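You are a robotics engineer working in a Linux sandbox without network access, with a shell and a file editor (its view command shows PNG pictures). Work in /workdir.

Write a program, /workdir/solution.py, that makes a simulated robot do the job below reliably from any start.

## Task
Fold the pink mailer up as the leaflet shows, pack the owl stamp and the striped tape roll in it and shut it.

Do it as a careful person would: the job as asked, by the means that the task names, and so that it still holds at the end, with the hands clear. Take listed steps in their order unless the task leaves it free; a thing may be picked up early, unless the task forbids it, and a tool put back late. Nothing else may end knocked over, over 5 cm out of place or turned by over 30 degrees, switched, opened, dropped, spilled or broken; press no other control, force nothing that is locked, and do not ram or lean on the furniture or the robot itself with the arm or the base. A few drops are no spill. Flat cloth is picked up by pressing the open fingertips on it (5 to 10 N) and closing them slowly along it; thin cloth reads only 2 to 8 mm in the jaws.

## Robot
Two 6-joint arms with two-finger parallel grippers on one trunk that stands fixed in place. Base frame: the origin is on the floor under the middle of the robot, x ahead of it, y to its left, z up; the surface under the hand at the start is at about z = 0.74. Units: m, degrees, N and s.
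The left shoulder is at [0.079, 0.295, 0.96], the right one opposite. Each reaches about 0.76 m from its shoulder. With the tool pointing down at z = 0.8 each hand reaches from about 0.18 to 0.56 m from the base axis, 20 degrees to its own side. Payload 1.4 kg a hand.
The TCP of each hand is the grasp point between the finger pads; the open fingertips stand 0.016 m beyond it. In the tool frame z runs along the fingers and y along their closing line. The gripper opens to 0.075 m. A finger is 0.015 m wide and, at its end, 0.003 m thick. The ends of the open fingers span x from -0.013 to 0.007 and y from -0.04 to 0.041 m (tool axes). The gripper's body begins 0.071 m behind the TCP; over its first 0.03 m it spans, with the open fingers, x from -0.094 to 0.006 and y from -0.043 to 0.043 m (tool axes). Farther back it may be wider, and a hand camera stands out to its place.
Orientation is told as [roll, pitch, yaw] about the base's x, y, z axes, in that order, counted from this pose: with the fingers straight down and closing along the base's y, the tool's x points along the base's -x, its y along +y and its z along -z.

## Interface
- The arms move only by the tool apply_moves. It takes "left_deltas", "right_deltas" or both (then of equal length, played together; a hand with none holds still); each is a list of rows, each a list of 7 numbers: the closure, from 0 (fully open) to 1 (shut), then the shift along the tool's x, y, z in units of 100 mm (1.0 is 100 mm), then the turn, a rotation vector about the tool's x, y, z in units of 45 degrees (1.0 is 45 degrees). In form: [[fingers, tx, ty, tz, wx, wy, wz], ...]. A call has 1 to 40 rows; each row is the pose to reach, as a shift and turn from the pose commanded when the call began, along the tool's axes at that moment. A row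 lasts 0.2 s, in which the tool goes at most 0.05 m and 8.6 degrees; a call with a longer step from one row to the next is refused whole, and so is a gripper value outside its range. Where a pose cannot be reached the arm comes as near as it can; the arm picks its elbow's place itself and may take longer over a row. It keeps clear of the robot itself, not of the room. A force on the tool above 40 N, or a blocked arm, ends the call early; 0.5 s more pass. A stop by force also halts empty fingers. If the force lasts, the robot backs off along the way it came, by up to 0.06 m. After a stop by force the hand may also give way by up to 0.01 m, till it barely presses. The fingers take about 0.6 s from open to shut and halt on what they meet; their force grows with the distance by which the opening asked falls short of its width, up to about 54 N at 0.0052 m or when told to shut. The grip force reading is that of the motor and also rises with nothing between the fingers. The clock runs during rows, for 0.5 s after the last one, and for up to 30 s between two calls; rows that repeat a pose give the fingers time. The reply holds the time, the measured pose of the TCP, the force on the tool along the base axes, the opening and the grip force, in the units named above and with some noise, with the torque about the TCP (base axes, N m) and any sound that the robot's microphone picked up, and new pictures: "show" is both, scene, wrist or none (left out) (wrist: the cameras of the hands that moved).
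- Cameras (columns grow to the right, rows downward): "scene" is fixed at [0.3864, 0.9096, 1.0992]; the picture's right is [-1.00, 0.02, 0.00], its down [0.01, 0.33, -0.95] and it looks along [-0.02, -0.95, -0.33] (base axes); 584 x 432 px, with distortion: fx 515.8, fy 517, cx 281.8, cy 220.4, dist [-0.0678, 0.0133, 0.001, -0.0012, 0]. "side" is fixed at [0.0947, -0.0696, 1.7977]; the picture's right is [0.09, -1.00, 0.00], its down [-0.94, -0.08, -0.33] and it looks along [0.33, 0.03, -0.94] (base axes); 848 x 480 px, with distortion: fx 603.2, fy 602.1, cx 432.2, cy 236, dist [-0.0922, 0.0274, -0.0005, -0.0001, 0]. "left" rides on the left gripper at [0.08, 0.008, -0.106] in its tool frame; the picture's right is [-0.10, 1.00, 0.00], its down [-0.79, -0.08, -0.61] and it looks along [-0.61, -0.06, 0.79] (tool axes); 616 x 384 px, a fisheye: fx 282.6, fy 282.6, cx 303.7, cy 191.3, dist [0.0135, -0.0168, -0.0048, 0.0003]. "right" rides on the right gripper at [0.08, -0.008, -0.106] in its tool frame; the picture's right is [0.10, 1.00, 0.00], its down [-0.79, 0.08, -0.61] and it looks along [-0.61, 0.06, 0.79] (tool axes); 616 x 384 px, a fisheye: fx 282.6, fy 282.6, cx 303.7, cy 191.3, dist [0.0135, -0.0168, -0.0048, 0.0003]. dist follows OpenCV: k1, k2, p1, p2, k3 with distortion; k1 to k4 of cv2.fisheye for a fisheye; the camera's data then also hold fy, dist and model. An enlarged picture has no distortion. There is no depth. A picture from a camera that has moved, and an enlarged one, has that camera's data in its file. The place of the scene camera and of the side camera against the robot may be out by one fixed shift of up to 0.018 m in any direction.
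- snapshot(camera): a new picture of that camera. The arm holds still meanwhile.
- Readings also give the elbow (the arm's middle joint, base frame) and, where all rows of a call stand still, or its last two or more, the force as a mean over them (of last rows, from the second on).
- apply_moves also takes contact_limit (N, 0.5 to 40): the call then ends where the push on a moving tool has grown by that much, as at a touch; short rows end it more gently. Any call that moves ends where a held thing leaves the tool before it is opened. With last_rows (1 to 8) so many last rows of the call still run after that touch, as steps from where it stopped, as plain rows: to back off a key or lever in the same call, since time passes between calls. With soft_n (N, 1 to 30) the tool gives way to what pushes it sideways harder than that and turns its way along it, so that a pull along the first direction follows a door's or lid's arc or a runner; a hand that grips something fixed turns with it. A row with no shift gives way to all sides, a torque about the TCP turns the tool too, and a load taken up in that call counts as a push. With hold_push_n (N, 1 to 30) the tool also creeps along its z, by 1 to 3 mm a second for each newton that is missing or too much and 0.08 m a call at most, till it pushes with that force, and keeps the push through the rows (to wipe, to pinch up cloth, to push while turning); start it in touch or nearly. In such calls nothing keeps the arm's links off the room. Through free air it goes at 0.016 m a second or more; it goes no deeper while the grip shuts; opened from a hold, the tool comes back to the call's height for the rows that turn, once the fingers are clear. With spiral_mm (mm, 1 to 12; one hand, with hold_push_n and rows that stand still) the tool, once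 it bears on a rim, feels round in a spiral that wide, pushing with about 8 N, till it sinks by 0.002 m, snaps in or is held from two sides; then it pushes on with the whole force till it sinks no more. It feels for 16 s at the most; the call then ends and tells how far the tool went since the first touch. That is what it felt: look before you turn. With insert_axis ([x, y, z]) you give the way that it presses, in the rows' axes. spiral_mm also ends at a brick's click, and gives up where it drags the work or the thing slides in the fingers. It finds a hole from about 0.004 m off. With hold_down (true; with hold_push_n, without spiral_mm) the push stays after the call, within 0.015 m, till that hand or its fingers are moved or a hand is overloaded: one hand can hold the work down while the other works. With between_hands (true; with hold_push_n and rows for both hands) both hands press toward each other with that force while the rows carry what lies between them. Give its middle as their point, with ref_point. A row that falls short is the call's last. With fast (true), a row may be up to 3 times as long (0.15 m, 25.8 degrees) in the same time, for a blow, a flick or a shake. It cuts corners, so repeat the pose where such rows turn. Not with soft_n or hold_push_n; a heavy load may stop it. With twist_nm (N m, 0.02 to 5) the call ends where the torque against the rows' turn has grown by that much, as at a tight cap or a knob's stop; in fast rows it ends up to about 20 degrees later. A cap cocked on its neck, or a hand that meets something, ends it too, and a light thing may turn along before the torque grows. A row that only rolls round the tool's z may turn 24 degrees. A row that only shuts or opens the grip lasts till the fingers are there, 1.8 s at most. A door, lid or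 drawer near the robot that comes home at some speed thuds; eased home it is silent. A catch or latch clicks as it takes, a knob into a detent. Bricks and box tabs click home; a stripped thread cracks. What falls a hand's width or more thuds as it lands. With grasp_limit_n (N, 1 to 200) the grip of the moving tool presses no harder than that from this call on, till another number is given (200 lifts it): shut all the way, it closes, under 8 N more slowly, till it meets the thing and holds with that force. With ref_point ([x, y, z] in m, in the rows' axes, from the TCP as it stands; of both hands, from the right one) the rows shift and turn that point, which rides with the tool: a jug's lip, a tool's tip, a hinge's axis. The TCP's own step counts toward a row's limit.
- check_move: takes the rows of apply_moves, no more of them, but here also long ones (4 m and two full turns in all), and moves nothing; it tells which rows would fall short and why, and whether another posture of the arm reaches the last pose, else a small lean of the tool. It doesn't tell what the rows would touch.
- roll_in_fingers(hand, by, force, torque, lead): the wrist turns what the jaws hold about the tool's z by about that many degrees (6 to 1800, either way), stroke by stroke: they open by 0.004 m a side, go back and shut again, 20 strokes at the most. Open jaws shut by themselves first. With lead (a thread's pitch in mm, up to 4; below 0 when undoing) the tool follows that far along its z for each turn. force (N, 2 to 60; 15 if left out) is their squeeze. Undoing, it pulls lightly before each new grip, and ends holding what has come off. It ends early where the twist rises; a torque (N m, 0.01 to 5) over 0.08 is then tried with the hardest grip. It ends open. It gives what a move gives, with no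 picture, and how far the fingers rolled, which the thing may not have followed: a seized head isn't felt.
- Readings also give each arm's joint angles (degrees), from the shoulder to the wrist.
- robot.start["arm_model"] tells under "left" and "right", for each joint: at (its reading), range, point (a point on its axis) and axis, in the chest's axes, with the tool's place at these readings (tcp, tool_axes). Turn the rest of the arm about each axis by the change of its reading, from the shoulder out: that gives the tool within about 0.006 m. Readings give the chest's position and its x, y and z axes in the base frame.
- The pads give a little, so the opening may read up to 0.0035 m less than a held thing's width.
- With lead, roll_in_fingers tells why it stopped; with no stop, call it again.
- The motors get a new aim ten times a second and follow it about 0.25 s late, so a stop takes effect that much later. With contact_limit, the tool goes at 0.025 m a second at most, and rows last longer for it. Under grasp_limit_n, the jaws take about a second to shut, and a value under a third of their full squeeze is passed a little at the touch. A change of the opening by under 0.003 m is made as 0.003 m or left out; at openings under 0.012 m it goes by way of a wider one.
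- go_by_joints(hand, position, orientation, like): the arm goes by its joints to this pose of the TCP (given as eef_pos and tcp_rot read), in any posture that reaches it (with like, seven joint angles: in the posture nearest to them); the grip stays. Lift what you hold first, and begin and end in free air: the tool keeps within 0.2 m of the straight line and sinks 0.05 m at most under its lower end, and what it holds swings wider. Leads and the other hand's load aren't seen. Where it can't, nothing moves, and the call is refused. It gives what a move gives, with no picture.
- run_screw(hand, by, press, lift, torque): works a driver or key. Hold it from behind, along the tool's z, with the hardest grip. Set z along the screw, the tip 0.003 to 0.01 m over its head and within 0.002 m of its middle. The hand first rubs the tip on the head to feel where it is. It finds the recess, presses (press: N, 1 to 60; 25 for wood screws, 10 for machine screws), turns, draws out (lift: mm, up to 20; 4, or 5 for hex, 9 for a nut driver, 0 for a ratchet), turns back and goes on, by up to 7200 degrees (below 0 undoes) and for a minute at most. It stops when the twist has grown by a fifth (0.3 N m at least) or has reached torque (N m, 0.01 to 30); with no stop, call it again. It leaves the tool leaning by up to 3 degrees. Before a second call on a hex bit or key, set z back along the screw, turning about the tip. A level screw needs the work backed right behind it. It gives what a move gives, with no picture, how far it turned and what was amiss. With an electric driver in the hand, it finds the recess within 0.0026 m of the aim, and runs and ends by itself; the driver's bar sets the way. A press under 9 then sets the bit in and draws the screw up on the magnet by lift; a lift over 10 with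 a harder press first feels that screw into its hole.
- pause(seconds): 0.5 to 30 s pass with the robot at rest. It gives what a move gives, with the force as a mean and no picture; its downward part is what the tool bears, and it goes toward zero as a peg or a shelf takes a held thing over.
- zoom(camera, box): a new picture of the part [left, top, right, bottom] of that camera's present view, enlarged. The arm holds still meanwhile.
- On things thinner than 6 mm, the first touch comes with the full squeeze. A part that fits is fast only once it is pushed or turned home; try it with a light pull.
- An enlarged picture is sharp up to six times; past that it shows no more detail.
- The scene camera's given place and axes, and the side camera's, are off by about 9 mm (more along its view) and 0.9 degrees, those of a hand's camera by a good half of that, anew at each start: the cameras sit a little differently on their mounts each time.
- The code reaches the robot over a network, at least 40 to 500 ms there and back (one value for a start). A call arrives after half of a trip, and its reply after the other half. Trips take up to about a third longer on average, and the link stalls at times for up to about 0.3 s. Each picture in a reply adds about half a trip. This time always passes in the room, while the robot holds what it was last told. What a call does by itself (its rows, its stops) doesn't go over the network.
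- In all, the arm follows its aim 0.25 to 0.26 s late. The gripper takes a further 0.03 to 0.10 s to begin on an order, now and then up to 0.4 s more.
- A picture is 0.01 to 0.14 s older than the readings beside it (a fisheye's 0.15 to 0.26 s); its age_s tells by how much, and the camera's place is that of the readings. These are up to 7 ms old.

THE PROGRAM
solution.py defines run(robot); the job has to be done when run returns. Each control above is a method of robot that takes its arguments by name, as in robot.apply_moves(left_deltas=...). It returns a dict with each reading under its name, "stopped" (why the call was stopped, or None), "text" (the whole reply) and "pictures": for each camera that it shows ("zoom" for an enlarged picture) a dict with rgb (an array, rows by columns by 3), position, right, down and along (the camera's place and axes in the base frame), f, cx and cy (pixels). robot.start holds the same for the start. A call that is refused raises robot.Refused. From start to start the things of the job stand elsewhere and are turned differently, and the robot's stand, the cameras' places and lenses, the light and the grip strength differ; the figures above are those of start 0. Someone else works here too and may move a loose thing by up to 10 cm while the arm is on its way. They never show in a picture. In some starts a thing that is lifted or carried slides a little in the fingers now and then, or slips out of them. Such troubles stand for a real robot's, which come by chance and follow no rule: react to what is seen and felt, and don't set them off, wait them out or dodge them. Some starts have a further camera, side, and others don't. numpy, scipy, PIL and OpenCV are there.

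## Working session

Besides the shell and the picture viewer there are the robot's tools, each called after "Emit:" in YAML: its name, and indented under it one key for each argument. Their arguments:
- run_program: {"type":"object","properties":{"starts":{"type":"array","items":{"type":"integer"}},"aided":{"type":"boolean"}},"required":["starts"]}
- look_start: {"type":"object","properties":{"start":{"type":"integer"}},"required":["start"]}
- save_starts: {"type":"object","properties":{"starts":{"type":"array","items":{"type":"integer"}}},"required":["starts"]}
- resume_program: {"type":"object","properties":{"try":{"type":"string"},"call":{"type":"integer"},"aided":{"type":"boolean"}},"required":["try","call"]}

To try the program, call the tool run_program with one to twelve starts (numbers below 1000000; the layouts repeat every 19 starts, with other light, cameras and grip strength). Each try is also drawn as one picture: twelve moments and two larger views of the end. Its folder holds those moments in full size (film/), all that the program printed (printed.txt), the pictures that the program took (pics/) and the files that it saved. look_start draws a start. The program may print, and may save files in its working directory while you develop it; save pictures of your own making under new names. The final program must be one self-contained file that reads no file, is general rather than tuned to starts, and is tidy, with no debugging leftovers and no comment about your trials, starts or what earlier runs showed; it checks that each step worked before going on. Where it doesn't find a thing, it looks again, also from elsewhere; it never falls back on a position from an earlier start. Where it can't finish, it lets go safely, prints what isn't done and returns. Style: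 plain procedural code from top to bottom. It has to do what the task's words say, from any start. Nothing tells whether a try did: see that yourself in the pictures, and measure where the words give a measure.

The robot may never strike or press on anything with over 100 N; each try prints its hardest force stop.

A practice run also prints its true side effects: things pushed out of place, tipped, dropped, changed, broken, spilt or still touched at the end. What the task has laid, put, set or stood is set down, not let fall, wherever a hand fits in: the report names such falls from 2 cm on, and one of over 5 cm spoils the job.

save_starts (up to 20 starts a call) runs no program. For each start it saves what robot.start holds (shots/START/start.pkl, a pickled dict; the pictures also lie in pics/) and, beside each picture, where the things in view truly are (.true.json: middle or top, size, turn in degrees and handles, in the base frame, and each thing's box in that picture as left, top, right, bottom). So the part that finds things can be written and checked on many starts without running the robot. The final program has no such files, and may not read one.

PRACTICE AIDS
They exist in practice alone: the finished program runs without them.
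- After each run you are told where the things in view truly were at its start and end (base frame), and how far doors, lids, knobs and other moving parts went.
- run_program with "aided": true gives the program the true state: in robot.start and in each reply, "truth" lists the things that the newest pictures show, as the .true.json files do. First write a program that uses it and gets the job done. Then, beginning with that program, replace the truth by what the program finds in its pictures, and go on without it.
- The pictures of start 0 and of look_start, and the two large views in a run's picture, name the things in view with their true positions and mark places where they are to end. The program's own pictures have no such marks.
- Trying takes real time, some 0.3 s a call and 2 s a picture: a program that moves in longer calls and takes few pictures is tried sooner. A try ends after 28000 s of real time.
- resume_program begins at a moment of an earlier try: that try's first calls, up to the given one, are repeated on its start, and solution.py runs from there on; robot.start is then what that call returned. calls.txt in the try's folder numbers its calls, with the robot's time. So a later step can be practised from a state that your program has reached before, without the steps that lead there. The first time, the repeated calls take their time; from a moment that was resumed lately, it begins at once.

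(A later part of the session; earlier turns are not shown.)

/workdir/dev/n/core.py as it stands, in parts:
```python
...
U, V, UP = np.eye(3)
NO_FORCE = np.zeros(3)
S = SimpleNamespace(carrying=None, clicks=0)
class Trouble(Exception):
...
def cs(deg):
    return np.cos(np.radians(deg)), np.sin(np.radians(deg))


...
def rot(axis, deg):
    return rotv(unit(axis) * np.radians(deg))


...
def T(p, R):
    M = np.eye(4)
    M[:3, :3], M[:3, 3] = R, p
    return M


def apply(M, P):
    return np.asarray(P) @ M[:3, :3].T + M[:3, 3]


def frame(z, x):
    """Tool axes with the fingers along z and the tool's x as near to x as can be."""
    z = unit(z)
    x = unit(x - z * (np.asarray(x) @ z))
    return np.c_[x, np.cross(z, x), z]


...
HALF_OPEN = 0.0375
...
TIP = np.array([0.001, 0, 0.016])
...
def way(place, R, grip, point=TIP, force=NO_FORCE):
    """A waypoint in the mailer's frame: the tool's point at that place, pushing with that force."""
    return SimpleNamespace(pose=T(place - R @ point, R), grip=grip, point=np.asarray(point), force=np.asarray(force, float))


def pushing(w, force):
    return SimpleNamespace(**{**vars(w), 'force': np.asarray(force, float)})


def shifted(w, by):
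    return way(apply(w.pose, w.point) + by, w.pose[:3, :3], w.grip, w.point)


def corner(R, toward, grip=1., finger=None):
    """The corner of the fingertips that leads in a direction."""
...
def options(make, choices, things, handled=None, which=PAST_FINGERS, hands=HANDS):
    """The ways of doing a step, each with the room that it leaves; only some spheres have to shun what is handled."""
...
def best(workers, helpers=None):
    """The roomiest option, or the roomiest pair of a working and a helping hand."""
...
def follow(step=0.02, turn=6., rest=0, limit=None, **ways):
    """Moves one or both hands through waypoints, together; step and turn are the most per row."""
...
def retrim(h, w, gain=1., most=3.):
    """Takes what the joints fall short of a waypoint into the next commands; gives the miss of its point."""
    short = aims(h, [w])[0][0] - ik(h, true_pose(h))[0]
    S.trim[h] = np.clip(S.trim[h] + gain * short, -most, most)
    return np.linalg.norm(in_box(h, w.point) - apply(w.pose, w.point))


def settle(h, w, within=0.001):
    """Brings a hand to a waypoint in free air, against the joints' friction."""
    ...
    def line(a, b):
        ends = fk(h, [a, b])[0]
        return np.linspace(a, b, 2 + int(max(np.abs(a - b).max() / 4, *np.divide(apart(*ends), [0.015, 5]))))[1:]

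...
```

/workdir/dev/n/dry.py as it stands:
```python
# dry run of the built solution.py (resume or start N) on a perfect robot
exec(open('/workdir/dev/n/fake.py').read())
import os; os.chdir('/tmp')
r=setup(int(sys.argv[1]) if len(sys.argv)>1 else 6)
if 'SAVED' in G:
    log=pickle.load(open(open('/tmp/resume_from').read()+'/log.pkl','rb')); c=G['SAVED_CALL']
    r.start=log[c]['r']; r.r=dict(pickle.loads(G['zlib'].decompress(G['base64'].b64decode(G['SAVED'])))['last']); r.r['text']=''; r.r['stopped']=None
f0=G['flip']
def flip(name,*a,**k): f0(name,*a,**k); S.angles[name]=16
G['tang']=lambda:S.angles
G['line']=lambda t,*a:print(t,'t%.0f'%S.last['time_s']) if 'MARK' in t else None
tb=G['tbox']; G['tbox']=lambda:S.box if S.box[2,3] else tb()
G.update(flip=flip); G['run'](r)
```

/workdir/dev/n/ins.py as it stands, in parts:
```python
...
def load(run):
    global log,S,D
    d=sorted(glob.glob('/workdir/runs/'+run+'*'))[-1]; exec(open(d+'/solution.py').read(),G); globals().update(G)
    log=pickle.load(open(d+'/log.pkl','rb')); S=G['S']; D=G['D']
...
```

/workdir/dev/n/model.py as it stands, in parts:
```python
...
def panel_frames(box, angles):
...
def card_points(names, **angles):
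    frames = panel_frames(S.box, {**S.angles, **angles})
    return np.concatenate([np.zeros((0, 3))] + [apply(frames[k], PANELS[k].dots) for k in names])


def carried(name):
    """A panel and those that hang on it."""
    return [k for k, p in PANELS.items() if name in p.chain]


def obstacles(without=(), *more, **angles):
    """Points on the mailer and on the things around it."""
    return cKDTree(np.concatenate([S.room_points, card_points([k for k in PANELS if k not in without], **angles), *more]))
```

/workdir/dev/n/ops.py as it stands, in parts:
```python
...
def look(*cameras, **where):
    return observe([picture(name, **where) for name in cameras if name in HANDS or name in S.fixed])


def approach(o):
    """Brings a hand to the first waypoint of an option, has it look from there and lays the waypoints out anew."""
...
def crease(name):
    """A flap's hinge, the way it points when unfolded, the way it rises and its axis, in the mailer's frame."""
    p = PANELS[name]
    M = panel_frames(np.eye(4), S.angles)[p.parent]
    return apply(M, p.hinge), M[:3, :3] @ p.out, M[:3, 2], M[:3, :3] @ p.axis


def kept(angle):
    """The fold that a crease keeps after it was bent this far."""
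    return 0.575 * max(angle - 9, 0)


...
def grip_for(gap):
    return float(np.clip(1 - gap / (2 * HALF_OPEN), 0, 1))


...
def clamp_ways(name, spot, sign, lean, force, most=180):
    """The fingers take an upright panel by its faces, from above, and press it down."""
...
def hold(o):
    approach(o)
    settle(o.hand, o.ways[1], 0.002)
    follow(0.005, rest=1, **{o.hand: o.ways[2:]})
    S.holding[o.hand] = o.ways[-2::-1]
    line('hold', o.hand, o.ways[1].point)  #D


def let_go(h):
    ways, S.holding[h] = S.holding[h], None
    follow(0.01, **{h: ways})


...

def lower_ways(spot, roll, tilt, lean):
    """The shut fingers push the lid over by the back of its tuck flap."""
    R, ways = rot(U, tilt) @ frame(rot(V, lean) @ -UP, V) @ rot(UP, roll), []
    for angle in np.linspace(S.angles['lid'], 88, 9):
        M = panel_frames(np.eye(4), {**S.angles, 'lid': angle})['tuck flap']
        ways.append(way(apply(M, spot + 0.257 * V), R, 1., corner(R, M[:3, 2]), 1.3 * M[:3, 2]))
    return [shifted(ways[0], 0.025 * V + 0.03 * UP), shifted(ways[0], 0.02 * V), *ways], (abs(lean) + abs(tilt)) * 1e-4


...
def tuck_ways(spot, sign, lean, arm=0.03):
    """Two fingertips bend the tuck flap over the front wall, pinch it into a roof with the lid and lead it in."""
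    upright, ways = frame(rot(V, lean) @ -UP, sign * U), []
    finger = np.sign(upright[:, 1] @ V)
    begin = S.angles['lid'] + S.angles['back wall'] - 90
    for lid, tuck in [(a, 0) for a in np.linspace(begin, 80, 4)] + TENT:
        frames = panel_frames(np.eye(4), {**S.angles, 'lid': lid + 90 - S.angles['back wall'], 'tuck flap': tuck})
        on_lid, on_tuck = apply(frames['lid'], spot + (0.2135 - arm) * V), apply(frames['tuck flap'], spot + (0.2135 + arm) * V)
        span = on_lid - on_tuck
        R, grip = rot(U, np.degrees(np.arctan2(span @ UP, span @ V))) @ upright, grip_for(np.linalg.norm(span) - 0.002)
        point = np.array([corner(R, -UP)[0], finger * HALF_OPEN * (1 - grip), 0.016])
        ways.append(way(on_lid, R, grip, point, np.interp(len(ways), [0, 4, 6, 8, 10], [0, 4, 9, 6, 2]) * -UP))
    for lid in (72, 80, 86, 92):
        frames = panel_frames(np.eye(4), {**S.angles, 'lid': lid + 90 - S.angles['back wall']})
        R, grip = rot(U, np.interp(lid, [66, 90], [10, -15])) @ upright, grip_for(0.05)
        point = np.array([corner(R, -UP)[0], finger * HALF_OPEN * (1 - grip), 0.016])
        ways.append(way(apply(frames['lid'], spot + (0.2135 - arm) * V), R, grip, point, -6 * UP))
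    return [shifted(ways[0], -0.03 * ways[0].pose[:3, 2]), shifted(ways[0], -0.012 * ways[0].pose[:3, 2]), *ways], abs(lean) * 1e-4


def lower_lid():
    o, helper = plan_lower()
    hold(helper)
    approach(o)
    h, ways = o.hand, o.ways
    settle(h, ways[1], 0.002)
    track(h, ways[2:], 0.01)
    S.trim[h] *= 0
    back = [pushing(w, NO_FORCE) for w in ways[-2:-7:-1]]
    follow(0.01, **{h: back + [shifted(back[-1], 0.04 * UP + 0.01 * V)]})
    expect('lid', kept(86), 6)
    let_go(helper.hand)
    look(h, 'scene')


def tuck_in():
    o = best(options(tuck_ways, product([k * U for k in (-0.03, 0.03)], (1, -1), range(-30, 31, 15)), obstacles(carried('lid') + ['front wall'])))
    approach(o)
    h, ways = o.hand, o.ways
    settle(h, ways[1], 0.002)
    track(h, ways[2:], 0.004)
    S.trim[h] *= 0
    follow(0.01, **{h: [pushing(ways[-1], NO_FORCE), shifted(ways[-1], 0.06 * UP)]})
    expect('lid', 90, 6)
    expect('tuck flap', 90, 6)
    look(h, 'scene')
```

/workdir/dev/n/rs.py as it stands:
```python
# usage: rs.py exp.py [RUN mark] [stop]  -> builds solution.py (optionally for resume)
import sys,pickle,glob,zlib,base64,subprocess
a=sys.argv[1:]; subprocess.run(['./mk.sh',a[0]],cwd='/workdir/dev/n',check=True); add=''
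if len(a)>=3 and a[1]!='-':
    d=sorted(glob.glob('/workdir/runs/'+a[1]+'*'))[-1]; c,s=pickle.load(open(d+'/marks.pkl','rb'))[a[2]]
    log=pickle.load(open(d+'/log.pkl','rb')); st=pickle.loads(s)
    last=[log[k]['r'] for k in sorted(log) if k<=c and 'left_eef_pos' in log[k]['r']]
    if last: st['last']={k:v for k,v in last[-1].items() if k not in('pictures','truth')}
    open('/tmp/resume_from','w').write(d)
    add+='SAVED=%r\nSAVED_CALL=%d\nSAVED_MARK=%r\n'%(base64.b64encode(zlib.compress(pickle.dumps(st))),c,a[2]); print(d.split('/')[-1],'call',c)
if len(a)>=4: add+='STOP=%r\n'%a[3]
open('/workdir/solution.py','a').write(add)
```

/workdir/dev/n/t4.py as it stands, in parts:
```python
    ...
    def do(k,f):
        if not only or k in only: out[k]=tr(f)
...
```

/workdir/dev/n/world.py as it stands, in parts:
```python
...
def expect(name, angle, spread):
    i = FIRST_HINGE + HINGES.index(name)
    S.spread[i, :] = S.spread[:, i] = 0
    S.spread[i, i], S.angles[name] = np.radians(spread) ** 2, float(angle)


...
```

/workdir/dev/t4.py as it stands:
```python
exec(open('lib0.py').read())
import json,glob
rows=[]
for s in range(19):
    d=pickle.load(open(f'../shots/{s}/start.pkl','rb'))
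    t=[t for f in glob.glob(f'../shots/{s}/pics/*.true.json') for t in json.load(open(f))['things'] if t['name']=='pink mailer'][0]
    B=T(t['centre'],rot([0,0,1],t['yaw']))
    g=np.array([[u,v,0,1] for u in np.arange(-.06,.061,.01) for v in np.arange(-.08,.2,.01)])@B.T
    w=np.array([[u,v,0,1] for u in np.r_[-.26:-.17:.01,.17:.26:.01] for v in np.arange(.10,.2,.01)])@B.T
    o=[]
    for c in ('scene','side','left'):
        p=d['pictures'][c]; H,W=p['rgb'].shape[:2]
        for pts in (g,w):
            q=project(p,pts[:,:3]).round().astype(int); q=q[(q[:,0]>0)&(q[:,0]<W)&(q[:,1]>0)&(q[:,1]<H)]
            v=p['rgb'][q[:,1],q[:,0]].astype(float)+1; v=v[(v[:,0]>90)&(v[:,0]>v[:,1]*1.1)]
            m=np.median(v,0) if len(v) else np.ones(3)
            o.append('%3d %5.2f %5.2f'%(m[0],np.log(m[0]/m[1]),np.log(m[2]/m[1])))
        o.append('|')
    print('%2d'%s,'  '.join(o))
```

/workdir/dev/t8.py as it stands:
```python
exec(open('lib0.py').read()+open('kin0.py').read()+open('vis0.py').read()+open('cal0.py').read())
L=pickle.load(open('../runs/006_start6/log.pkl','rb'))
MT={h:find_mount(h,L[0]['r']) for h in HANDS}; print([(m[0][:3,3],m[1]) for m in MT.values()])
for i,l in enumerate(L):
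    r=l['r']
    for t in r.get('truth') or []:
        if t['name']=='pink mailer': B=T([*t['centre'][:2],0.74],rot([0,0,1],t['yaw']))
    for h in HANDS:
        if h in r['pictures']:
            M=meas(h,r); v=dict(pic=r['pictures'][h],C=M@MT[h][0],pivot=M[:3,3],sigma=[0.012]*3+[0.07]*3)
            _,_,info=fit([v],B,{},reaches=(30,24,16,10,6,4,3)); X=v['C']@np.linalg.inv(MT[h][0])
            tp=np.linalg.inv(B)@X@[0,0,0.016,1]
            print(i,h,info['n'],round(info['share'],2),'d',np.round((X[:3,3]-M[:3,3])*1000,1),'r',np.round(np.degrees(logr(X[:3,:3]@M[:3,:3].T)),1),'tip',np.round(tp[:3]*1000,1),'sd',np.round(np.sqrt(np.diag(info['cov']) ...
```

Emit:
resume_program:
  try: "042_start6"
  call: 514
  aided: true

```text
start 6: the program ran to its end; ended at 1125 s after 25 calls; force stops 0; side effects: none; picture: runs/043_start6/film.png
truly, at the start (base frame, m): pink mailer middle [0.419, 0.116, 0.741], turned -105.0 degrees; owl stamp middle [0.41, -0.171, 0.753], turned 165.0 degrees; pink mailer inside top [0.423, 0.115, 0.743], turned -105.0 degrees; striped tape roll middle [0.383, -0.249, 0.753], turned -20.0 degrees; order tray middle [0.397, -0.209, 0.744], turned 160.0 degrees; pink mailer right inner wall middle [0.371, -0.067, 0.741], turned to -0.0 degrees (shut 90.0, open 0.0); pink mailer right wall top middle [0.38, -0.034, 0.741], turned to -0.0 degrees (shut 90.0, open 0.0); pink mailer front wall middle [0.339, 0.137, 0.741], turned to 0.0 degrees (shut 90.0, open 0.0); pink mailer right outer wall middle [0.388, 0.0, 0.741], turned to -0.0 degrees (shut 90.0, open 0.0); pink mailer right front ear middle [0.313, 0.032, 0.741], turned to -0.0 degrees (shut 90.0, open 0.0); pink mailer left front ear middle [0.367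, 0.24, 0.741], turned to -0.0 degrees (shut 90.0, open 0.0); pink mailer right back ear middle [0.471, -0.009, 0.741], turned to 0.0 degrees (shut 90.0, open 0.0); pink mailer left outer wall middle [0.449, 0.232, 0.741], turned to -0.0 degrees (shut 90.0, open 0.0); pink mailer right lid wing middle [0.552, -0.023, 0.741], turned to 0.0 degrees (shut 90.0, open 0.0); pink mailer left wall top middle [0.458, 0.266, 0.741], turned to -0.0 degrees (shut 90.0, open 0.0); pink mailer back wall middle [0.499, 0.095, 0.741], turned to -0.0 degrees (shut 90.0, open 0.0)
truly, at the end (base frame, m): pink mailer middle [0.275, 0.154, 0.741], turned -172.0 degrees; owl stamp middle [0.418, -0.156, 0.753], turned 163.0 degrees; pink mailer inside top [0.276, 0.15, 0.743], turned -172.0 degrees; striped tape roll middle [0.388, -0.232, 0.753], turned -22.0 degrees; pink mailer left lid wing middle [0.354, 0.139, 0.853], turned to 92.9 degrees (shut 90.0, open 0.0); pink mailer left wall top middle [0.36, 0.165, 0.805], turned to 89.7 degrees (shut 90.0, open 0.0); pink mailer tuck flap middle [0.281, 0.11, 0.932], turned to 0.9 degrees (shut 90.0, open 0.0); pink mailer left outer wall middle [0.363, 0.166, 0.773], turned to 89.6 degrees (shut 90.0, open 0.0); pink mailer left inner wall middle [0.356, 0.165, 0.774], turned to 89.6 degrees (shut 90.0, open 0.0); pink mailer lid middle [0.282, 0.106, 0.854], turned to 1.5 degrees (shut 90.0, open 0.0); pink mailer front wall middle [0.269, 0.205, 0.773], turned to 90.2 degrees (shut 90.0, open 0.0); pink mailer back wall middle [0.282, 0.104, 0.773], turned to 91.1 degrees (shut 90.0, open 0.0); pink mailer right lid wing middle [0.204, 0.119, 0.853], turned to 93.2 degrees (shut 90.0, open 0.0); pink mailer right wall top middle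 [0.191, 0.143, 0.804], turned to 94.0 degrees (shut 90.0, open 0.0); pink mailer right inner wall middle [0.195, 0.143, 0.773], turned to 85.4 degrees (shut 90.0, open 0.0); pink mailer right front ear middle [0.187, 0.171, 0.771], turned to 89.5 degrees (shut 90.0, open 0.0)
truly, parts that move: pink mailer right inner wall turns from 90 (shut) to 0 (open) degrees: -0 at the start, -0 to 85.4 on the way, 85.4 at the end; pink mailer right wall top turns from 90 (shut) to 0 (open) degrees: -0 at the start, -0 to 94.5 on the way, 94 at the end; pink mailer front wall turns from 90 (shut) to 0 (open) degrees: 0 at the start, 0 to 90.4 on the way, 90.2 at the end; pink mailer right outer wall turns from 90 (shut) to 0 (open) degrees: -0 at the start, -0 to 89.6 on the way, 89.6 at the end; pink mailer right front ear turns from 90 (shut) to 0 (open) degrees: -0 at the start, -0 to 89.5 on the way, 89.5 at the end; pink mailer left front ear turns from 90 (shut) to 0 (open) degrees: -0 at the start, -0 to 89.5 on the way, 89.5 at the end; pink mailer right back ear turns from 90 (shut) to 0 (open) degrees: 0 at the start, 0 to 0 on the way, 0 at the end; pink mailer left outer wall turns from 90 (shut) to 0 (open) degrees: -0 at the start, -0 to 89.6 on the way, 89.6 at the end
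  go left room 23/23 [-3 52 88 65 51 53] press_ways [-0.085 -0.025 0.064] [0 1 0] 0.7 1 -45 12
517 see left 0.79  t1087 box 370,93,-114,0 fw=90.2 bw=90.4 tf=0.5 lfe=89.5 lbe=89.7 low=89.6 lwt=90.1 liw=89.3 llw=93.2 rfe=89.5 rbe=89.5 row=89.6 rwt=94.4 riw=84.9 rlw=93.4
521 hold t1094 l[-88.8 -23.2 62.4] F[-0.7 0.4 -9.1] o22.5 box 370,93,-114,0
  go right room 37/23 [34 32 73 54 77 61] lower_ways [0.035 0 0] 180 0 25
523 see right 0.88  t1099 box 370,93,-114,0
527 t [35 52 207] t1105 r[36.3 44.5 205.9] F[-0.2 0.7 1.4] o0.0 box 369,93,-114,0 l=3
528 t [35 25 204] t1106 r[36.1 23.9 204.8] F[-0.5 0.5 0.9] o0.0 box 360,93,-119,1 bw=90.9 l=6
529 t [35 -1 197] t1108 r[37.6 -1.7 195.4] F[-0.7 0.7 0.8] o0.0 box 335,97,-133,3
530 t [35 -26 184] t1109 r[36.6 -26.3 184.9] F[-0.7 0.5 0.4] o0.0 box 311,107,-147,6 l=5.3
531 t [35 -47 168] t1110 r[34 -45 171.9] F[-1.2 0.3 -1] o0.0 box 299,116,-156,7 l=7.6
532 t [35 -65 147] t1112 r[37.2 -67.3 148.6] F[-1.6 0.7 -1.7] o0.0 box 280,137,-171,0 l=1
533 t [35 -79 123] t1113 r[35.8 -77.7 124.7] F[-2.3 0.4 -2.5] o0.0 box 278,143,-171,0 l=1.8
534 t [35 -87 97] t1115 r[35.8 -86.5 97.5] F[-2.2 0.5 -2.5] o0.0 box 277,149,-172,0
535 t [35 -91 70] t1116 r[35.5 -91.6 70.7] F[-2.3 0.6 -2.8] o0.0 box 275,154,-172,0 riw=85.4
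   box moved [-17.1 -111.6] 58.0
539 see right,scene 0.88  t1124 box 275,154,-172,0
539 == MARK low cpu10 t1124 box 275,154,-172,0 fw=90.2 bw=91.1 l=1.5 lfe=89.5 lbe=89.7 low=89.6 lwt=89.7 liw=89.6 llw=92.9 rfe=89.5 rbe=89.5 row=89.6 rwt=94 riw=85.4 rlw=93.2
TROUBLE no room for the hands
```

```bash
cd /workdir/dev/n
python3 - <<'E'
s=open('ops.py').read()
a=s.index('def lower_ways'); b=s.index('TENT = ')
s=s[:a]+'''def lower_ways(spot, sign, lean):
    """The hand takes the tuck flap, turns the lid down by it, pressing toward the hinge, and lets it rise again."""
    ways, cost = clamp_ways('tuck flap', spot, sign, lean, 0)
    hinge, _, _, axis = crease('lid')
    fold = apply(np.linalg.inv(ways[3].pose), crease('tuck flap')[0] + spot)

    def turned(w, angle, force=0):
        R = rot(axis, angle - S.angles['lid'])
        pose = T(hinge - R @ hinge, R) @ w.pose
        return way(apply(pose, fold), pose[:3, :3], w.grip, fold, -force * UP)

    down = [turned(ways[3], a, np.interp(a, [0, 20, 45], [7, 5, 2.5])) for a in np.linspace(S.angles['lid'], 84, 9)]
    return ways[:4] + down + [turned(ways[3], a) for a in (70, 56, 45)] + [turned(w, 45) for w in ways[2::-1]], cost


def plan_lower():
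    return best(options(lower_ways, product([k * U for k in (-0.045, -0.02, 0.02, 0.045)], (1, -1), range(-90, 91, 15)), obstacles(carried('lid'))))


'''+s[b:]
a=s.index('def lower_lid'); b=s.index('def tuck_in')
s=s[:a]+'''def lower_lid():
    o = plan_lower()
    approach(o)
    h, ways = o.hand, o.ways
    settle(h, ways[1], 0.002)
    follow(0.006, rest=1, **{h: ways[2:4]})
    for w in ways[4:]:
        follow(0.008, 3, **{h: w})
        line('low %s' % np.round(apply(w.pose, w.point) * 1000), h, w.point)  #D
    expect('lid', kept(84), 6)
    look(h, 'scene')


'''+s[b:]
open('ops.py','w').write(s)
E
python3 rs.py e1.py 042 mv3; python3 dry.py; python3 t4.py "[(x,y,w) for x in (.33,.38,.43) for y in (.1,.2) for w in (-50,-70,-90,-115)]" low tuk
```

```text
042_start6 call 514
TROUBLE no room for the hands
               low tuk
0.33 0.10  -50   -- l18
0.33 0.10  -70   -- l11
0.33 0.10  -90   --  --
0.33 0.10 -115   -- r34
0.33 0.20  -50   -- l14
0.33 0.20  -70   --  --
0.33 0.20  -90   --  --
0.33 0.20 -115   -- r10
0.38 0.10  -50   -- l49
0.38 0.10  -70   --  --
0.38 0.10  -90   --  --
0.38 0.10 -115   -- r48
0.38 0.20  -50   -- l13
0.38 0.20  -70  r 0  --
0.38 0.20  -90   --  --
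0.38 0.20 -115   --  --
0.43 0.10  -50   -- l31
0.43 0.10  -70   --  --
0.43 0.10  -90   --  --
0.43 0.10 -115   --  --
0.43 0.20  -50  l 2  --
0.43 0.20  -70  r 7  --
0.43 0.20  -90  r 9  --
0.43 0.20 -115  r 1  --
```

```bash
cd /workdir/dev/n; cat why.py; cat t8.py; python3 - <<'E'
import pickle
s=pickle.load(open('/workdir/shots/6/start.pkl','rb'))
print(s['arm_model']['left']['range'])
E
```

```text
NAMES=['f%d'%i for i in range(10)]*2+['body']*9+['motor','st1','st2','cam','J5a','J5b','J4a','J4b']+['fore%d'%i for i in range(5)]+['up%d'%i for i in range(5)]
def why_options(make,choices,things,handled=None,which=PAST_FINGERS,hands=HANDS,n=3):
    rows=[]
    for c in choices:
        ways,cost=make(*c)
        for h in hands if ways else ():
            q,told=aims(h,ways); lo,hi=S.arm[h].range.T; Q=np.r_[q,told]
            jr=0.002*np.minimum(Q-lo-[0,0,14,0,8,0],hi-Q-[0,0,0,0,8,0]); i,j=np.unravel_index(jr.argmin(),jr.shape)
            p=[(jr.min(),'J%d@%d=%.0f'%(j+1,i%len(q),Q[i,j]))]; B=balls(h,q,[w.grip for w in ways])
            o=np.maximum(BEAM[0]-B,B-BEAM[1]); d=np.linalg.norm(np.maximum(o,0),axis=-1)+np.minimum(o.max(-1),0)-BALL_RADII
            def add(d,w,t): i,j=np.unravel_index(d.argmin(),d.shape); p.append((d.min(),'%s:%s@%d'%(t,NAMES[w[j]],i)))
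            add(d,EVERY_BALL,'beam'); w=PAST_TIPS; add(B[:,w,2]-TABLE-BALL_RADII[w]+.006,w,'table'); add(things.query(B[:,w])[0]-BALL_RADII[w]+.006,w,'thing')
            if handled is not None: add(cKDTree(handled).query(B[:,which])[0]-BALL_RADII[which],which,'held')
            p.sort(); rows.append((p[0][0],h[0],[x if isinstance(x,str) else np.round(x,3) for x in c if not isinstance(x,(str,list))],['%.0f %s'%(a*1000,b) for a,b in p[:3]]))
    rows.sort(key=lambda r:-r[0]); print('  #',make.__name__)
    for h in 'lr':
        for r in [r for r in rows if r[1]==h][:n]: print('    ',r[1],*r[2],'|',*r[3],sep='  ')
def explain(n=2):
    o=G['options']
    def both(make,choices,*a,**k): choices=list(choices); why_options(make,choices,*a,n=n,**k); return o(make,choices,*a,**k)
    G['options']=globals()['options']=both
exec(open('t4.py').read().split("if __name__")[0]); exec(open('why.py').read()); explain(int(sys.argv[2]))
print(row(*eval(sys.argv[1]),sys.argv[3:]))
[[-148.0, 173.0], [-88.0, 118.0], [0.0, 0.0], [2.0, 175.0], [-88.0, 88.0], [2.0, 178.0], [-118.0, 118.0]]
```

```bash
cd /workdir/dev/n; python3 t8.py "(.38,.1,-90)" 4 low tuk;  python3 t8.py "(.38,.1,-115)" 3 low; python3 t8.py "(.43,.2,-80)" 3 low tuk
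```

```text
  # raise_ways
      l  44  76  87  |  18 thing:f4@12  26 J4@0=75  54 table:f3@2
      l  44  88  87  |  12 thing:f4@12  21 J4@0=77  55 table:cam@12
      l  44  100  87  |  11 J4@0=82  13 thing:f4@12  55 table:cam@12
      l  50  76  87  |  0 J4@2=88  21 thing:f4@12  50 table:f3@2
      r  44  100  87  |  -277 J3@2=-122  -64 beam:up2@2  -53 table:up0@2
      r  50  100  87  |  -322 J3@2=-145  -71 table:up0@2  -67 beam:up2@0
      r  44  88  87  |  -334 J3@2=-151  -69 table:up0@2  -67 beam:up2@0
      r  56  100  87  |  -369 J3@2=-168  -70 table:up0@4  -66 beam:up2@5
  # raise_ways
      l  44  100  87  |  -42 J3@2=-5  13 thing:f4@12  52 beam:up3@2
      l  44  88  87  |  -73 J3@2=-20  12 thing:f4@12  37 beam:up3@2
      l  50  100  87  |  -84 J3@2=-26  17 thing:f4@12  30 beam:up3@2
      l  50  88  87  |  -111 J3@2=-39  16 thing:f4@12  17 beam:up2@2
      r  44  76  87  |  -59 J3@2=-13  18 thing:f4@12  43 beam:up3@2
      r  44  88  87  |  -90 J3@2=-29  12 thing:f4@12  29 beam:up3@2
      r  50  76  87  |  -103 J3@2=-35  21 thing:f4@12  22 beam:up3@2
      r  50  88  87  |  -130 J3@2=-49  4 beam:up2@2  16 thing:f4@12
  # lower_ways
      l  [-0.045 -0 -0]  1  75  |  -31 J4@12=-104  13 thing:f3@12  15 beam:cam@12
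      l  [0.02 0 0]  -1  15  |  -38 beam:J5a@12  -35 J4@12=-105  63 table:body@12
      l  [0.045 0 0]  -1  15  |  -38 J4@0=107  -38 beam:J5a@12  63 table:body@12
      l  [0.02 0 0]  1  0  |  -39 beam:J5a@12  -39 J4@12=-107  58 thing:f3@12
      r  [-0.045 -0 -0]  1  -90  |  -31 J4@12=-104  -1 thing:cam@12  0 beam:J4b@12
      r  [0.045 0 0]  1  -30  |  -34 J3@0=-1  -32 beam:J4a@12  62 table:body@12
      r  [-0.045 -0 -0]  1  -75  |  -37 beam:J4b@12  -27 J4@12=-102  6 thing:cam@12
      r  [0.045 0 0]  -1  -15  |  -38 J6@18=137  -30 beam:J5b@12  50 thing:f3@12
  # tuck_ways
      l  [0.03 0 0]  1  -30  |  -40 J4@0=108  15 thing:f7@18  67 table:f6@9
      l  [-0.03 -0 -0]  1  -30  |  -44 J4@0=110  15 thing:f5@18  67 table:f6@9
      l  [-0.03 -0 -0]  1  -15  |  -72 J4@0=124  30 thing:f5@18  77 beam:up4@0
      l  [0.03 0 0]  1  -15  |  -92 J4@0=134  42 thing:f7@18  67 beam:up4@0
      r  [0.03 0 0]  -1  30  |  -61 J4@0=119  15 thing:f5@18  66 beam:up4@0
      r  [-0.03 -0 -0]  -1  30  |  -71 J4@0=124  15 thing:f7@18  55 beam:up3@0
      r  [0.03 0 0]  -1  15  |  -126 J4@0=151  30 thing:f5@18  32 beam:up3@0
      r  [0.03 0 0]  1  30  |  -137 J3@0=-53  19 beam:up2@0  49 thing:f4@18
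{'low': ' --', 'tuk': ' --'}
  # raise_ways
      l  44  100  87  |  -29 J4@2=103  13 thing:f4@12  54 table:f3@2
      l  44  88  87  |  -30 J4@2=103  12 thing:f4@12  55 table:cam@12
      l  44  76  87  |  -41 J3@2=-5  18 thing:f4@12  52 table:f3@2
      r  44  100  87  |  -180 J3@2=-74  -29 beam:up2@2  11 thing:f4@12
      r  50  100  87  |  -210 J3@2=-89  -39 beam:up2@2  -14 table:up0@2
      r  56  100  87  |  -242 J3@2=-105  -52 beam:up2@2  -39 table:up0@2
  # raise_ways
      l  44  100  87  |  -45 J3@2=-6  13 thing:f4@12  50 beam:up3@2
      l  44  88  87  |  -57 J3@2=-13  12 thing:f4@12  44 beam:up3@2
      l  44  76  87  |  -80 J3@2=-24  18 thing:f4@12  27 beam:up2@2
      r  56  76  87  |  21 J4@0=77  24 thing:f4@12  46 table:f3@2
      r  50  76  87  |  21 thing:f4@12  40 J4@0=68  49 beam:cam@12
      r  44  76  87  |  18 thing:f4@12  44 beam:cam@12  54 table:f3@2
  # lower_ways
      l  [0.045 0 0]  1  60  |  -12 J4@0=94  -2 thing:body@12  23 beam:cam@12
      l  [0.02 0 0]  1  60  |  -26 J4@0=101  1 thing:f7@12  34 beam:cam@12
      l  [-0.02 -0 -0]  1  45  |  -36 J4@0=106  22 beam:cam@12  23 thing:f5@12
      r  [-0.02 -0 -0]  1  -30  |  -30 beam:J5b@12  -24 J3@0=4  62 table:body@12
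      r  [0.02 0 0]  1  -30  |  -30 beam:J5b@12  10 J5@12=165  62 table:body@12
      r  [0.045 0 0]  1  -30  |  -30 beam:J5b@12  8 J5@12=166  62 table:body@12
{'low': ' --'}
  # raise_ways
      l  44  76  87  |  8 J4@2=84  18 thing:f4@12  54 table:f3@2
      l  44  88  87  |  7 J4@2=85  12 thing:f4@12  55 table:cam@12
      l  44  100  87  |  -7 J4@2=91  13 thing:f4@12  55 table:cam@12
      r  44  100  87  |  -566 J3@2=-267  -67 beam:up2@8  -66 table:up0@7
      r  50  100  87  |  -623 J3@2=-296  -67 beam:up2@9  -66 table:up0@8
      r  44  88  87  |  -626 J3@2=-297  -65 table:up0@8  -64 beam:up2@9
  # raise_ways
      l  44  100  87  |  -58 J3@2=-13  13 thing:f4@12  46 beam:up3@2
      l  44  88  87  |  -84 J3@2=-26  12 thing:f4@12  34 beam:up3@2
      l  50  100  87  |  -102 J3@2=-35  17 thing:f4@12  24 beam:up3@2
      r  44  76  87  |  -330 J3@2=-149  -70 table:up0@2  -60 beam:up2@4
      r  44  88  87  |  -364 J3@2=-166  -62 table:up0@4  -62 beam:up2@0
      r  50  76  87  |  -386 J3@2=-177  -69 table:up0@4  -63 beam:fore2@4
  # lower_ways
      l  [-0.02 -0 -0]  1  75  |  -8 J5@12=6  5 thing:f5@12  39 table:body@12
      l  [-0.045 -0 -0]  1  75  |  -15 J5@12=2  13 thing:f3@12  39 table:body@12
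      l  [-0.045 -0 -0]  1  60  |  -37 J4@12=-107  -5 beam:J4b@12  20 thing:f3@12
      r  [-0.02 -0 -0]  1  -90  |  9 J4@12=-83  12 thing:cam@12  48 table:body@12
      r  [0.02 0 0]  1  -90  |  -1 J4@12=-88  22 thing:f4@12  48 table:body@12
      r  [-0.045 -0 -0]  1  -90  |  -1 thing:cam@12  16 J4@12=-80  48 table:body@12
  # tuck_ways
      l  [0.03 0 0]  1  -30  |  -62 J4@0=119  15 thing:f7@18  67 table:f6@9
      l  [-0.03 -0 -0]  1  -30  |  -67 J4@0=122  15 thing:f5@18  67 table:f6@9
      l  [-0.03 -0 -0]  1  -15  |  -107 J4@0=142  30 thing:f5@18  62 beam:up4@0
      r  [0.03 0 0]  -1  30  |  -273 J3@0=-121  -53 beam:up2@0  -44 table:up0@0
      r  [-0.03 -0 -0]  -1  30  |  -325 J3@0=-146  -63 table:up0@0  -63 beam:up2@2
      r  [0.03 0 0]  -1  15  |  -387 J3@0=-178  -61 table:up0@2  -60 beam:up2@2
{'low': 'r 9', 'tuk': ' --'}
```

```bash
cd /workdir/dev/n; python3 - <<'E'
s=open('ops.py').read()
a=s.index('def lower_ways'); b=s.index('TENT = ')
s=s[:a]+'''def lower_ways(roll, lean, flat=68):
    """The flank of the shut fingers, held nearly level, presses the tuck flap's edge down; then their tip takes over."""
    c, s = cs(roll)
    flank = np.degrees(np.arctan(0.84 * max(c, 0) + 0.27 * abs(s)))
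    R, ways = rot(U, flat - flank) @ frame(rot(V, lean) @ -UP, V) @ rot(UP, roll), []
    spot = R @ [0.03, 0, 0.04] * U
    for angle in np.linspace(S.angles['lid'], 88, 12):
        M = panel_frames(np.eye(4), {**S.angles, 'lid': angle})['lid']
        place = apply(M, spot + 0.2703 * V) - rot(U, min(flat, max(angle, flat))) @ UP * np.interp(angle, [10, 65], [0.02, 0.066])
        ways.append(way(place if angle < flat else apply(M, spot + 0.204 * V), R, 1., corner(R, rot(U, flat) @ -V), -2 * UP))
    return [shifted(ways[0], 0.01 * V + 0.04 * UP), shifted(ways[0], 0.012 * V + 0.008 * UP), *ways], abs(lean) * 1e-4 + abs(roll) * 1e-4


def plan_lower():
    return best(options(lower_ways, product((0, 30, -30, 60, -60, 90, -90), (-20, 0, 20)), obstacles(carried('lid'))))


'''+s[b:]
a=s.index('def lower_lid'); b=s.index('def tuck_in')
s=s[:a]+'''def lower_lid():
    o = plan_lower()
    approach(o)
    h, ways = o.hand, o.ways
    settle(h, ways[1], 0.002)
    for w in ways[2:]:
        follow(0.008, 3, **{h: w})
        line('low %s' % np.round(apply(w.pose, w.point) * 1000), h, w.point)  #D
    follow(0.01, **{h: [pushing(w, NO_FORCE) for w in ways[-2:-7:-1]] + [shifted(ways[-6], 0.05 * UP)]})
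    expect('lid', kept(86), 6)
    look(h, 'scene')


'''+s[b:]
s=s.replace("rot(U, min(flat, max(angle, flat)))","rot(U, flat)")
s=s.replace('''        R, grip = rot(U, np.degrees(np.arctan2(span @ UP, span @ V))) @ upright, grip_for(np.linalg.norm(span) - 0.002)
        point = np.array([corner(R, -UP)[0], finger * HALF_OPEN * (1 - grip), 0.016])
        ways.append(way(on_lid, R, grip, point, np.interp(len(ways), [0, 4, 6, 8, 10], [0, 4, 9, 6, 2]) * -UP))''','''        R, grip = rot(U, max(-10, np.degrees(np.arctan2(span @ UP, span @ V)))) @ upright, grip_for(np.linalg.norm(span) - 0.002)
        point = np.array([corner(R, -UP)[0], finger * HALF_OPEN * (1 - grip), 0.016])
        if lid < 80:
            on_lid = on_lid if tuck else apply(frames['lid'], spot + np.interp(lid, [45, 80], [0.258, 0.2135 + arm]) * V) + R @ point * [0, 1, 1] - R @ (point * [1, -1, 1]) * [0, 1, 1]
        ways.append(way(on_lid, R, grip, point, np.interp(len(ways), [0, 4, 6, 8, 10], [0, 4, 9, 6, 2]) * -UP))''')
open('ops.py','w').write(s)
E
python3 rs.py e1.py 042 mv3; python3 dry.py; python3 t4.py "[(x,y,w) for x in (.33,.38,.43) for y in (.1,.2) for w in (-50,-70,-90,-115)]" low tuk
```

```text
042_start6 call 514
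  go right room 34/34 [54 34 73 46 111 -81] lower_ways 30 20
== MARK low cpu1 t1088
  go right room 58/58 [49 44 60 49 73 -10] tuck_ways [-0.03 -0 -0] 1 30
== MARK tuk cpu1 t1124
               low tuk
0.33 0.10  -50  l22 l40
0.33 0.10  -70  l29 l42
0.33 0.10  -90  l24 l29
0.33 0.10 -115  r21 r34
0.33 0.20  -50  l32 l40
0.33 0.20  -70  l25 l38
0.33 0.20  -90  l24 l26
0.33 0.20 -115  l19 l18
0.38 0.10  -50  l24 l49
0.38 0.10  -70  l32 l58
0.38 0.10  -90  l31 l41
0.38 0.10 -115  r33 r56
0.38 0.20  -50  l32 l45
0.38 0.20  -70  l26 l43
0.38 0.20  -90  l30 l23
0.38 0.20 -115  l24 r45
0.43 0.10  -50  l30 l42
0.43 0.10  -70  l31 l54
0.43 0.10  -90  l31 l25
0.43 0.10 -115  r33 r49
0.43 0.20  -50  l32 l58
0.43 0.20  -70  l26 l44
0.43 0.20  -90  l25 l15
0.43 0.20 -115  l24 l13
```

Emit:
resume_program:
  try: "042_start6"
  call: 514
  aided: true

```text
start 6: the program ran to its end; ended at 1123 s after 34 calls; force stops 0; side effects: mailer lid is still touched; mailer flap is still touched; picture: runs/044_start6/film.png
truly, at the start (base frame, m): pink mailer middle [0.419, 0.116, 0.741], turned -105.0 degrees; owl stamp middle [0.41, -0.171, 0.753], turned 165.0 degrees; pink mailer inside top [0.423, 0.115, 0.743], turned -105.0 degrees; striped tape roll middle [0.383, -0.249, 0.753], turned -20.0 degrees; order tray middle [0.397, -0.209, 0.744], turned 160.0 degrees; pink mailer right inner wall middle [0.371, -0.067, 0.741], turned to -0.0 degrees (shut 90.0, open 0.0); pink mailer right wall top middle [0.38, -0.034, 0.741], turned to -0.0 degrees (shut 90.0, open 0.0); pink mailer front wall middle [0.339, 0.137, 0.741], turned to 0.0 degrees (shut 90.0, open 0.0); pink mailer right outer wall middle [0.388, 0.0, 0.741], turned to -0.0 degrees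 (shut 90.0, open 0.0); pink mailer right front ear middle [0.313, 0.032, 0.741], turned to -0.0 degrees (shut 90.0, open 0.0); pink mailer left front ear middle [0.367, 0.24, 0.741], turned to -0.0 degrees (shut 90.0, open 0.0); pink mailer right back ear middle [0.471, -0.009, 0.741], turned to 0.0 degrees (shut 90.0, open 0.0); pink mailer left outer wall middle [0.449, 0.232, 0.741], turned to -0.0 degrees (shut 90.0, open 0.0); pink mailer right lid wing middle [0.552, -0.023, 0.741], turned to 0.0 degrees (shut 90.0, open 0.0); pink mailer left wall top middle [0.458, 0.266, 0.741], turned to -0.0 degrees (shut 90.0, open 0.0); pink mailer back wall middle [0.499, 0.095, 0.741], turned to -0.0 degrees (shut 90.0, open 0.0)
truly, at the end (base frame, m): pink mailer middle [0.444, 0.064, 0.762], turned -113.0 degrees; owl stamp middle [0.418, -0.156, 0.753], turned 163.0 degrees; pink mailer inside top [0.446, 0.063, 0.765], turned -113.0 degrees; striped tape roll middle [0.388, -0.232, 0.753], turned -22.0 degrees; pink mailer tuck flap middle [0.355, 0.102, 0.788], turned to 7.8 degrees (shut 90.0, open 0.0); pink mailer front wall middle [0.389, 0.087, 0.77], turned to 90.8 degrees (shut 90.0, open 0.0); pink mailer lid middle [0.42, 0.075, 0.821], turned to 87.2 degrees (shut 90.0, open 0.0); pink mailer left wall top middle [0.453, 0.153, 0.82], turned to 90.0 degrees (shut 90.0, open 0.0); pink mailer left lid wing middle [0.457, 0.141, 0.8], turned to 93.1 degrees (shut 90.0, open 0.0); pink mailer left outer wall middle [0.466, 0.151, 0.791], turned to 89.6 degrees (shut 90.0, open 0.0); pink mailer back wall middle [0.475, 0.051, 0.812], turned to 91.2 degrees (shut 90.0, open 0.0); pink mailer right lid wing middle [0.399, 0.001, 0.8], turned to 93.3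 degrees (shut 90.0, open 0.0); pink mailer right wall top middle [0.387, -0.004, 0.82], turned to 94.3 degrees (shut 90.0, open 0.0); pink mailer right front ear middle [0.375, 0.001, 0.778], turned to 89.5 degrees (shut 90.0, open 0.0); pink mailer right inner wall middle [0.4, -0.006, 0.791], turned to 85.0 degrees (shut 90.0, open 0.0); pink mailer right outer wall middle [0.397, -0.012, 0.791], turned to 89.6 degrees (shut 90.0, open 0.0)
truly, parts that move: pink mailer right inner wall turns from 90 (shut) to 0 (open) degrees: -0 at the start, -0 to 85 on the way, 85 at the end; pink mailer right wall top turns from 90 (shut) to 0 (open) degrees: -0 at the start, -0 to 94.4 on the way, 94.3 at the end; pink mailer front wall turns from 90 (shut) to 0 (open) degrees: 0 at the start, 0 to 90.8 on the way, 90.8 at the end; pink mailer right outer wall turns from 90 (shut) to 0 (open) degrees: -0 at the start, -0 to 89.6 on the way, 89.6 at the end; pink mailer right front ear turns from 90 (shut) to 0 (open) degrees: -0 at the start, -0 to 89.5 on the way, 89.5 at the end; pink mailer left front ear turns from 90 (shut) to 0 (open) degrees: -0 at the start, -0 to 89.5 on the way, 89.5 at the end; pink mailer right back ear turns from 90 (shut) to 0 (open) degrees: 0 at the start, 0 to 0 on the way, 0 at the end; pink mailer left outer wall turns from 90 (shut) to 0 (open) degrees: -0 at the start, -0 to 89.6 on the way, 89.6 at the end
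,0 fw=90.2 bw=90.4 tf=0.5 lfe=89.5 lbe=89.6 low=89.6 lwt=90.1 liw=89.3 llw=93.2 rfe=89.5 rbe=89.5 row=89.6 rwt=94.4 riw=84.9 rlw=93.4
520 low [0 71 213] t1075 r[4.8 70.9 209.7] F[-0 -0.2 1] o0.0 box 370,93,-114,0
521 low [0 49 211] t1077 r[3.4 50.2 208.6] F[0.1 -0.5 1.1] o0.0 box 368,96,-114,0 l=6.1 tf=1.5
522 low [0 32 205] t1078 r[2.7 34.6 207.4] F[-0.1 -0.4 0.2] o0.0 box 366,97,-114,0 bw=91.2 l=9.3 tf=2.9
523 low [0 18 195] t1080 r[2.5 22.2 203.8] F[-0.4 -0.1 -0.9] o0.0 box 366,98,-114,0 l=13.6 tf=4.8
524 low [0 5 183] t1081 r[2.1 8 199.5] F[-1.7 1.2 -3.1] o0.0 box 366,98,-114,0 l=18.5 tf=6
525 low [0 -6 167] t1082 r[-0.5 -4.5 191.2] F[-2.2 2.1 -4.5] o0.0 box 369,100,-113,0 l=24.9 tf=7
526 low [0 -16 150] t1084 r[-3.2 -18.6 166.3] F[-1 1.7 -3.1] o0.0 box 389,94,-113,0 l=40.8
527 low [0 -23 130] t1085 r[1.8 -23.3 141.5] F[-1.1 1.1 -2] o0.0 box 404,83,-113,0 l=53.2 tf=5.9
528 low [0 -28 109] t1086 r[3.7 -29.4 117.3] F[-1.4 1.3 -1.7] o0.0 box 399,85,-113,26 l=52.6 tf=1.4
529 low [0 -34 93] t1088 r[4 -36.4 103.5] F[-1.6 2 -2.4] o0.0 box 398,85,-113,29 l=62.1
530 low [0 -37 81] t1089 r[3.9 -40.1 90.7] F[-1.8 2.1 -2.3] o0.0 box 397,86,-113,32 l=70.9
531 low [0 -38 69] t1090 r[3.7 -41.6 79.6] F[-1.8 2.1 -2.7] o0.0 box 396,86,-113,34 l=79.6
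   box moved [-5.1 36] 1.0
534 see right,scene 0.69  t1095 box 405,83,-113,0 l=42.2
534 == MARK low cpu1 t1095 box 405,83,-113,0 fw=90.2 bw=91.2 l=42.2 tf=1.4 lfe=89.5 lbe=89.6 low=89.6 lwt=90.1 liw=89.3 llw=93.1 rfe=89.5 rbe=89.5 row=89.6 rwt=94.4 riw=85 rlw=93.3
  go right room 52/52 [45 51 48 56 71 -14] tuck_ways [-0.03 -0 -0] 1 30
536 see right 0.99  t1100 box 405,83,-113,0
540 t [-30 11 160] t1106 r[-30.2 12.6 167.1] F[-0.9 0.9 -0.2] o58.2 box 405,83,-113,0
541 t [-30 -5 135] t1108 r[-27.6 -6.3 127.5] F[0.1 1 1] o58.2 box 405,83,-113,0 l=57.3
542 t [-30 -15 107] t1111 r[-26.8 -18.1 102.9] F[-0.2 1 0.2] o58.2 box 405,83,-113,1 l=68.2
543 t [-30 -16 78] t1113 r[-26.1 -19.4 79.4] F[-1 1.1 -2] o58.0 box 406,82,-113,0 l=78.3
544 t [-30 -18 66] t1115 r[-26.2 -21.9 67.5] F[-1.8 1.5 -3.9] o58.0 box 406,82,-113,0 l=88
545 t [-30 -18 70] t1117 r[-26.3 -26.5 68.7] F[-2.6 2.5 -7] o58.2 box 406,82,-113,4 tf=10.4
546 t [-30 -17 73] t1119 r[-27.3 -28.7 69.7] F[-3.1 4 -9.6] o55.2 box 409,83,-113,8 fw=90.8 l=87.4 tf=20.6
547 t [-30 -16 78] t1120 r[-28.2 -17.7 70.9] F[-1.7 3.4 -5.4] o49.5 box 436,71,-113,21 tf=10
548 t [-30 -14 86] t1123 r[-23.5 -13 70.8] F[-0.2 1.9 -0.4] o43.5 box 444,64,-113,24 tf=7.8
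TROUBLE the right hand is held up
```

```bash
cd /workdir/dev/n
python3 - <<'E'
s=open('ops.py').read()
a=s.index('TENT = '); b=s.index('def lower_lid')
s=s[:a]+'''# Stages of tucking in: the lid's and the tuck flap's folds, and the hand's push down and back.
TUCK = [(88, 0, 6, 0), (87, 14, 14, 0), (86, 28, 15, 1), (85, 42, 15, 3), (83, 56, 12, 4), (80, 72, 7, 4), (73, 88, 3.5, 4), (64, 102, 2, 3),
        (52, 119, 2, 2), (59, 117, 3, 1), (66, 114, 4, 0)]


def tuck_ways(spot, sign, lean):
    """Two fingertips bend the tuck flap over the front wall, pinch it into a roof with the lid and lead it in."""
    upright, ways = frame(rot(V, lean) @ -UP, sign * U), []
    finger = np.sign(upright[:, 1] @ V)

    def on_back(lid, tuck, name, v):
        return apply(panel_frames(np.eye(4), {**S.angles, 'lid': lid + 90 - S.angles['back wall'], 'tuck flap': tuck})[name], spot + v * V)

    def tips(place, tilt, gap, force, which=finger):
        R = rot(U, tilt) @ upright
        return way(place, R, grip_for(gap), [corner(R, -UP)[0], which * gap / 2, 0.016], force)

    for lid in np.linspace(S.angles['lid'], 80, 4):
        ways.append(tips(on_back(lid, S.angles['tuck flap'], 'tuck flap', np.interp(lid, [45, 80], [0.26, 0.2495])), -10, 0.072, NO_FORCE, -finger))
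    for lid, tuck, down, back in TUCK:
        span = on_back(lid, tuck, 'lid', 0.1755) - on_back(lid, tuck, 'tuck flap', 0.2495)
        ways.append(tips(on_back(lid, tuck, 'lid', 0.1755), np.degrees(np.arctan2(span @ UP, span @ V)), np.linalg.norm(span) - 0.002, back * V - down * UP))
    for lid, tilt in ((72, 0), (80, -10), (86, -12), (92, -12)):
        ways.append(tips(on_back(lid, 0, 'lid', 0.1755), tilt, 0.05, -7 * UP))
    return [shifted(ways[0], -0.03 * ways[0].pose[:3, 2]), shifted(ways[0], -0.012 * ways[0].pose[:3, 2]), *ways], abs(lean) * 1e-4


def block_ways(spot, tilt, lean, roll):
    """The shut fingers stand against the back wall."""
    R = rot(V, lean) @ rot(U, -tilt) @ frame(-UP, V) @ rot(UP, roll)
    stand = way(spot + 0.054 * V + 0.04 * UP, R, 1., corner(R, -V))
    return [shifted(stand, 0.02 * V - 0.04 * R[:, 2]), shifted(stand, 0.012 * V), stand, stand], 0.


def plan_tuck():
    lids = [card_points(carried('lid'), lid=a) for a in (60, 90)]
    pairs = [(options(tuck_ways, product([spot], (1, -1), range(-30, 31, 15)), obstacles(carried('lid') + ['front wall'])),
              options(block_ways, product([spot], (15, 30, 45), range(-60, 61, 30), range(0, 360, 90)), obstacles((), *lids))) for spot in (0 * U,)]
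    return best(*pairs[0])


'''+s[b:]
a=s.index('def tuck_in')
s=s[:a]+'''def tuck_in():
    o, helper = plan_tuck()
    hold(helper)
    approach(o)
    h, ways = o.hand, o.ways
    settle(h, ways[1], 0.002)
    for w in ways[2:]:
        follow(0.004, 3, **{h: w, helper.hand: pushing(helper.ways[-1], -w.force * V)})
        line('tuck %s' % np.round(apply(w.pose, w.point) * 1000), h, w.point, helper.hand, helper.ways[-1].point)  #D
        retrim(h, w, 0.5, 2.5)
    S.trim[h] *= 0
    follow(0.01, **{h: [pushing(ways[-1], NO_FORCE), shifted(ways[-1], 0.06 * UP)]})
    line('off', h, TIP)  #D
    let_go(helper.hand)
    expect('lid', 90, 6)
    expect('tuck flap', 90, 6)
    look(h, 'scene')
'''
open('ops.py','w').write(s)
s=open('t4.py').read()
import re
s=re.sub(r"do\('tuk',.*","do('tuk',plan_tuck)",s)
open('t4.py','w').write(s)
E
python3 rs.py e1.py 044 low; python3 dry.py; python3 t4.py "[(x,y,w) for x in (.33,.38,.43) for y in (.1,.2) for w in (-50,-70,-90,-115)]" tuk
```

```text
044_start6 call 534
TROUBLE no room for the hands
               tuk
0.33 0.10  -50   --
0.33 0.10  -70  r10
0.33 0.10  -90  l15
0.33 0.10 -115  l18
0.33 0.20  -50   --
0.33 0.20  -70   --
0.33 0.20  -90  l15
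0.33 0.20 -115  l18
0.38 0.10  -50   --
0.38 0.10  -70   --
0.38 0.10  -90  l15
0.38 0.10 -115  l 6
0.38 0.20  -50   --
0.38 0.20  -70   --
0.38 0.20  -90  l 3
0.38 0.20 -115  l14
0.43 0.10  -50   --
0.43 0.10  -70   --
0.43 0.10  -90   --
0.43 0.10 -115   --
0.43 0.20  -50   --
0.43 0.20  -70   --
0.43 0.20  -90   --
0.43 0.20 -115  l 1
```

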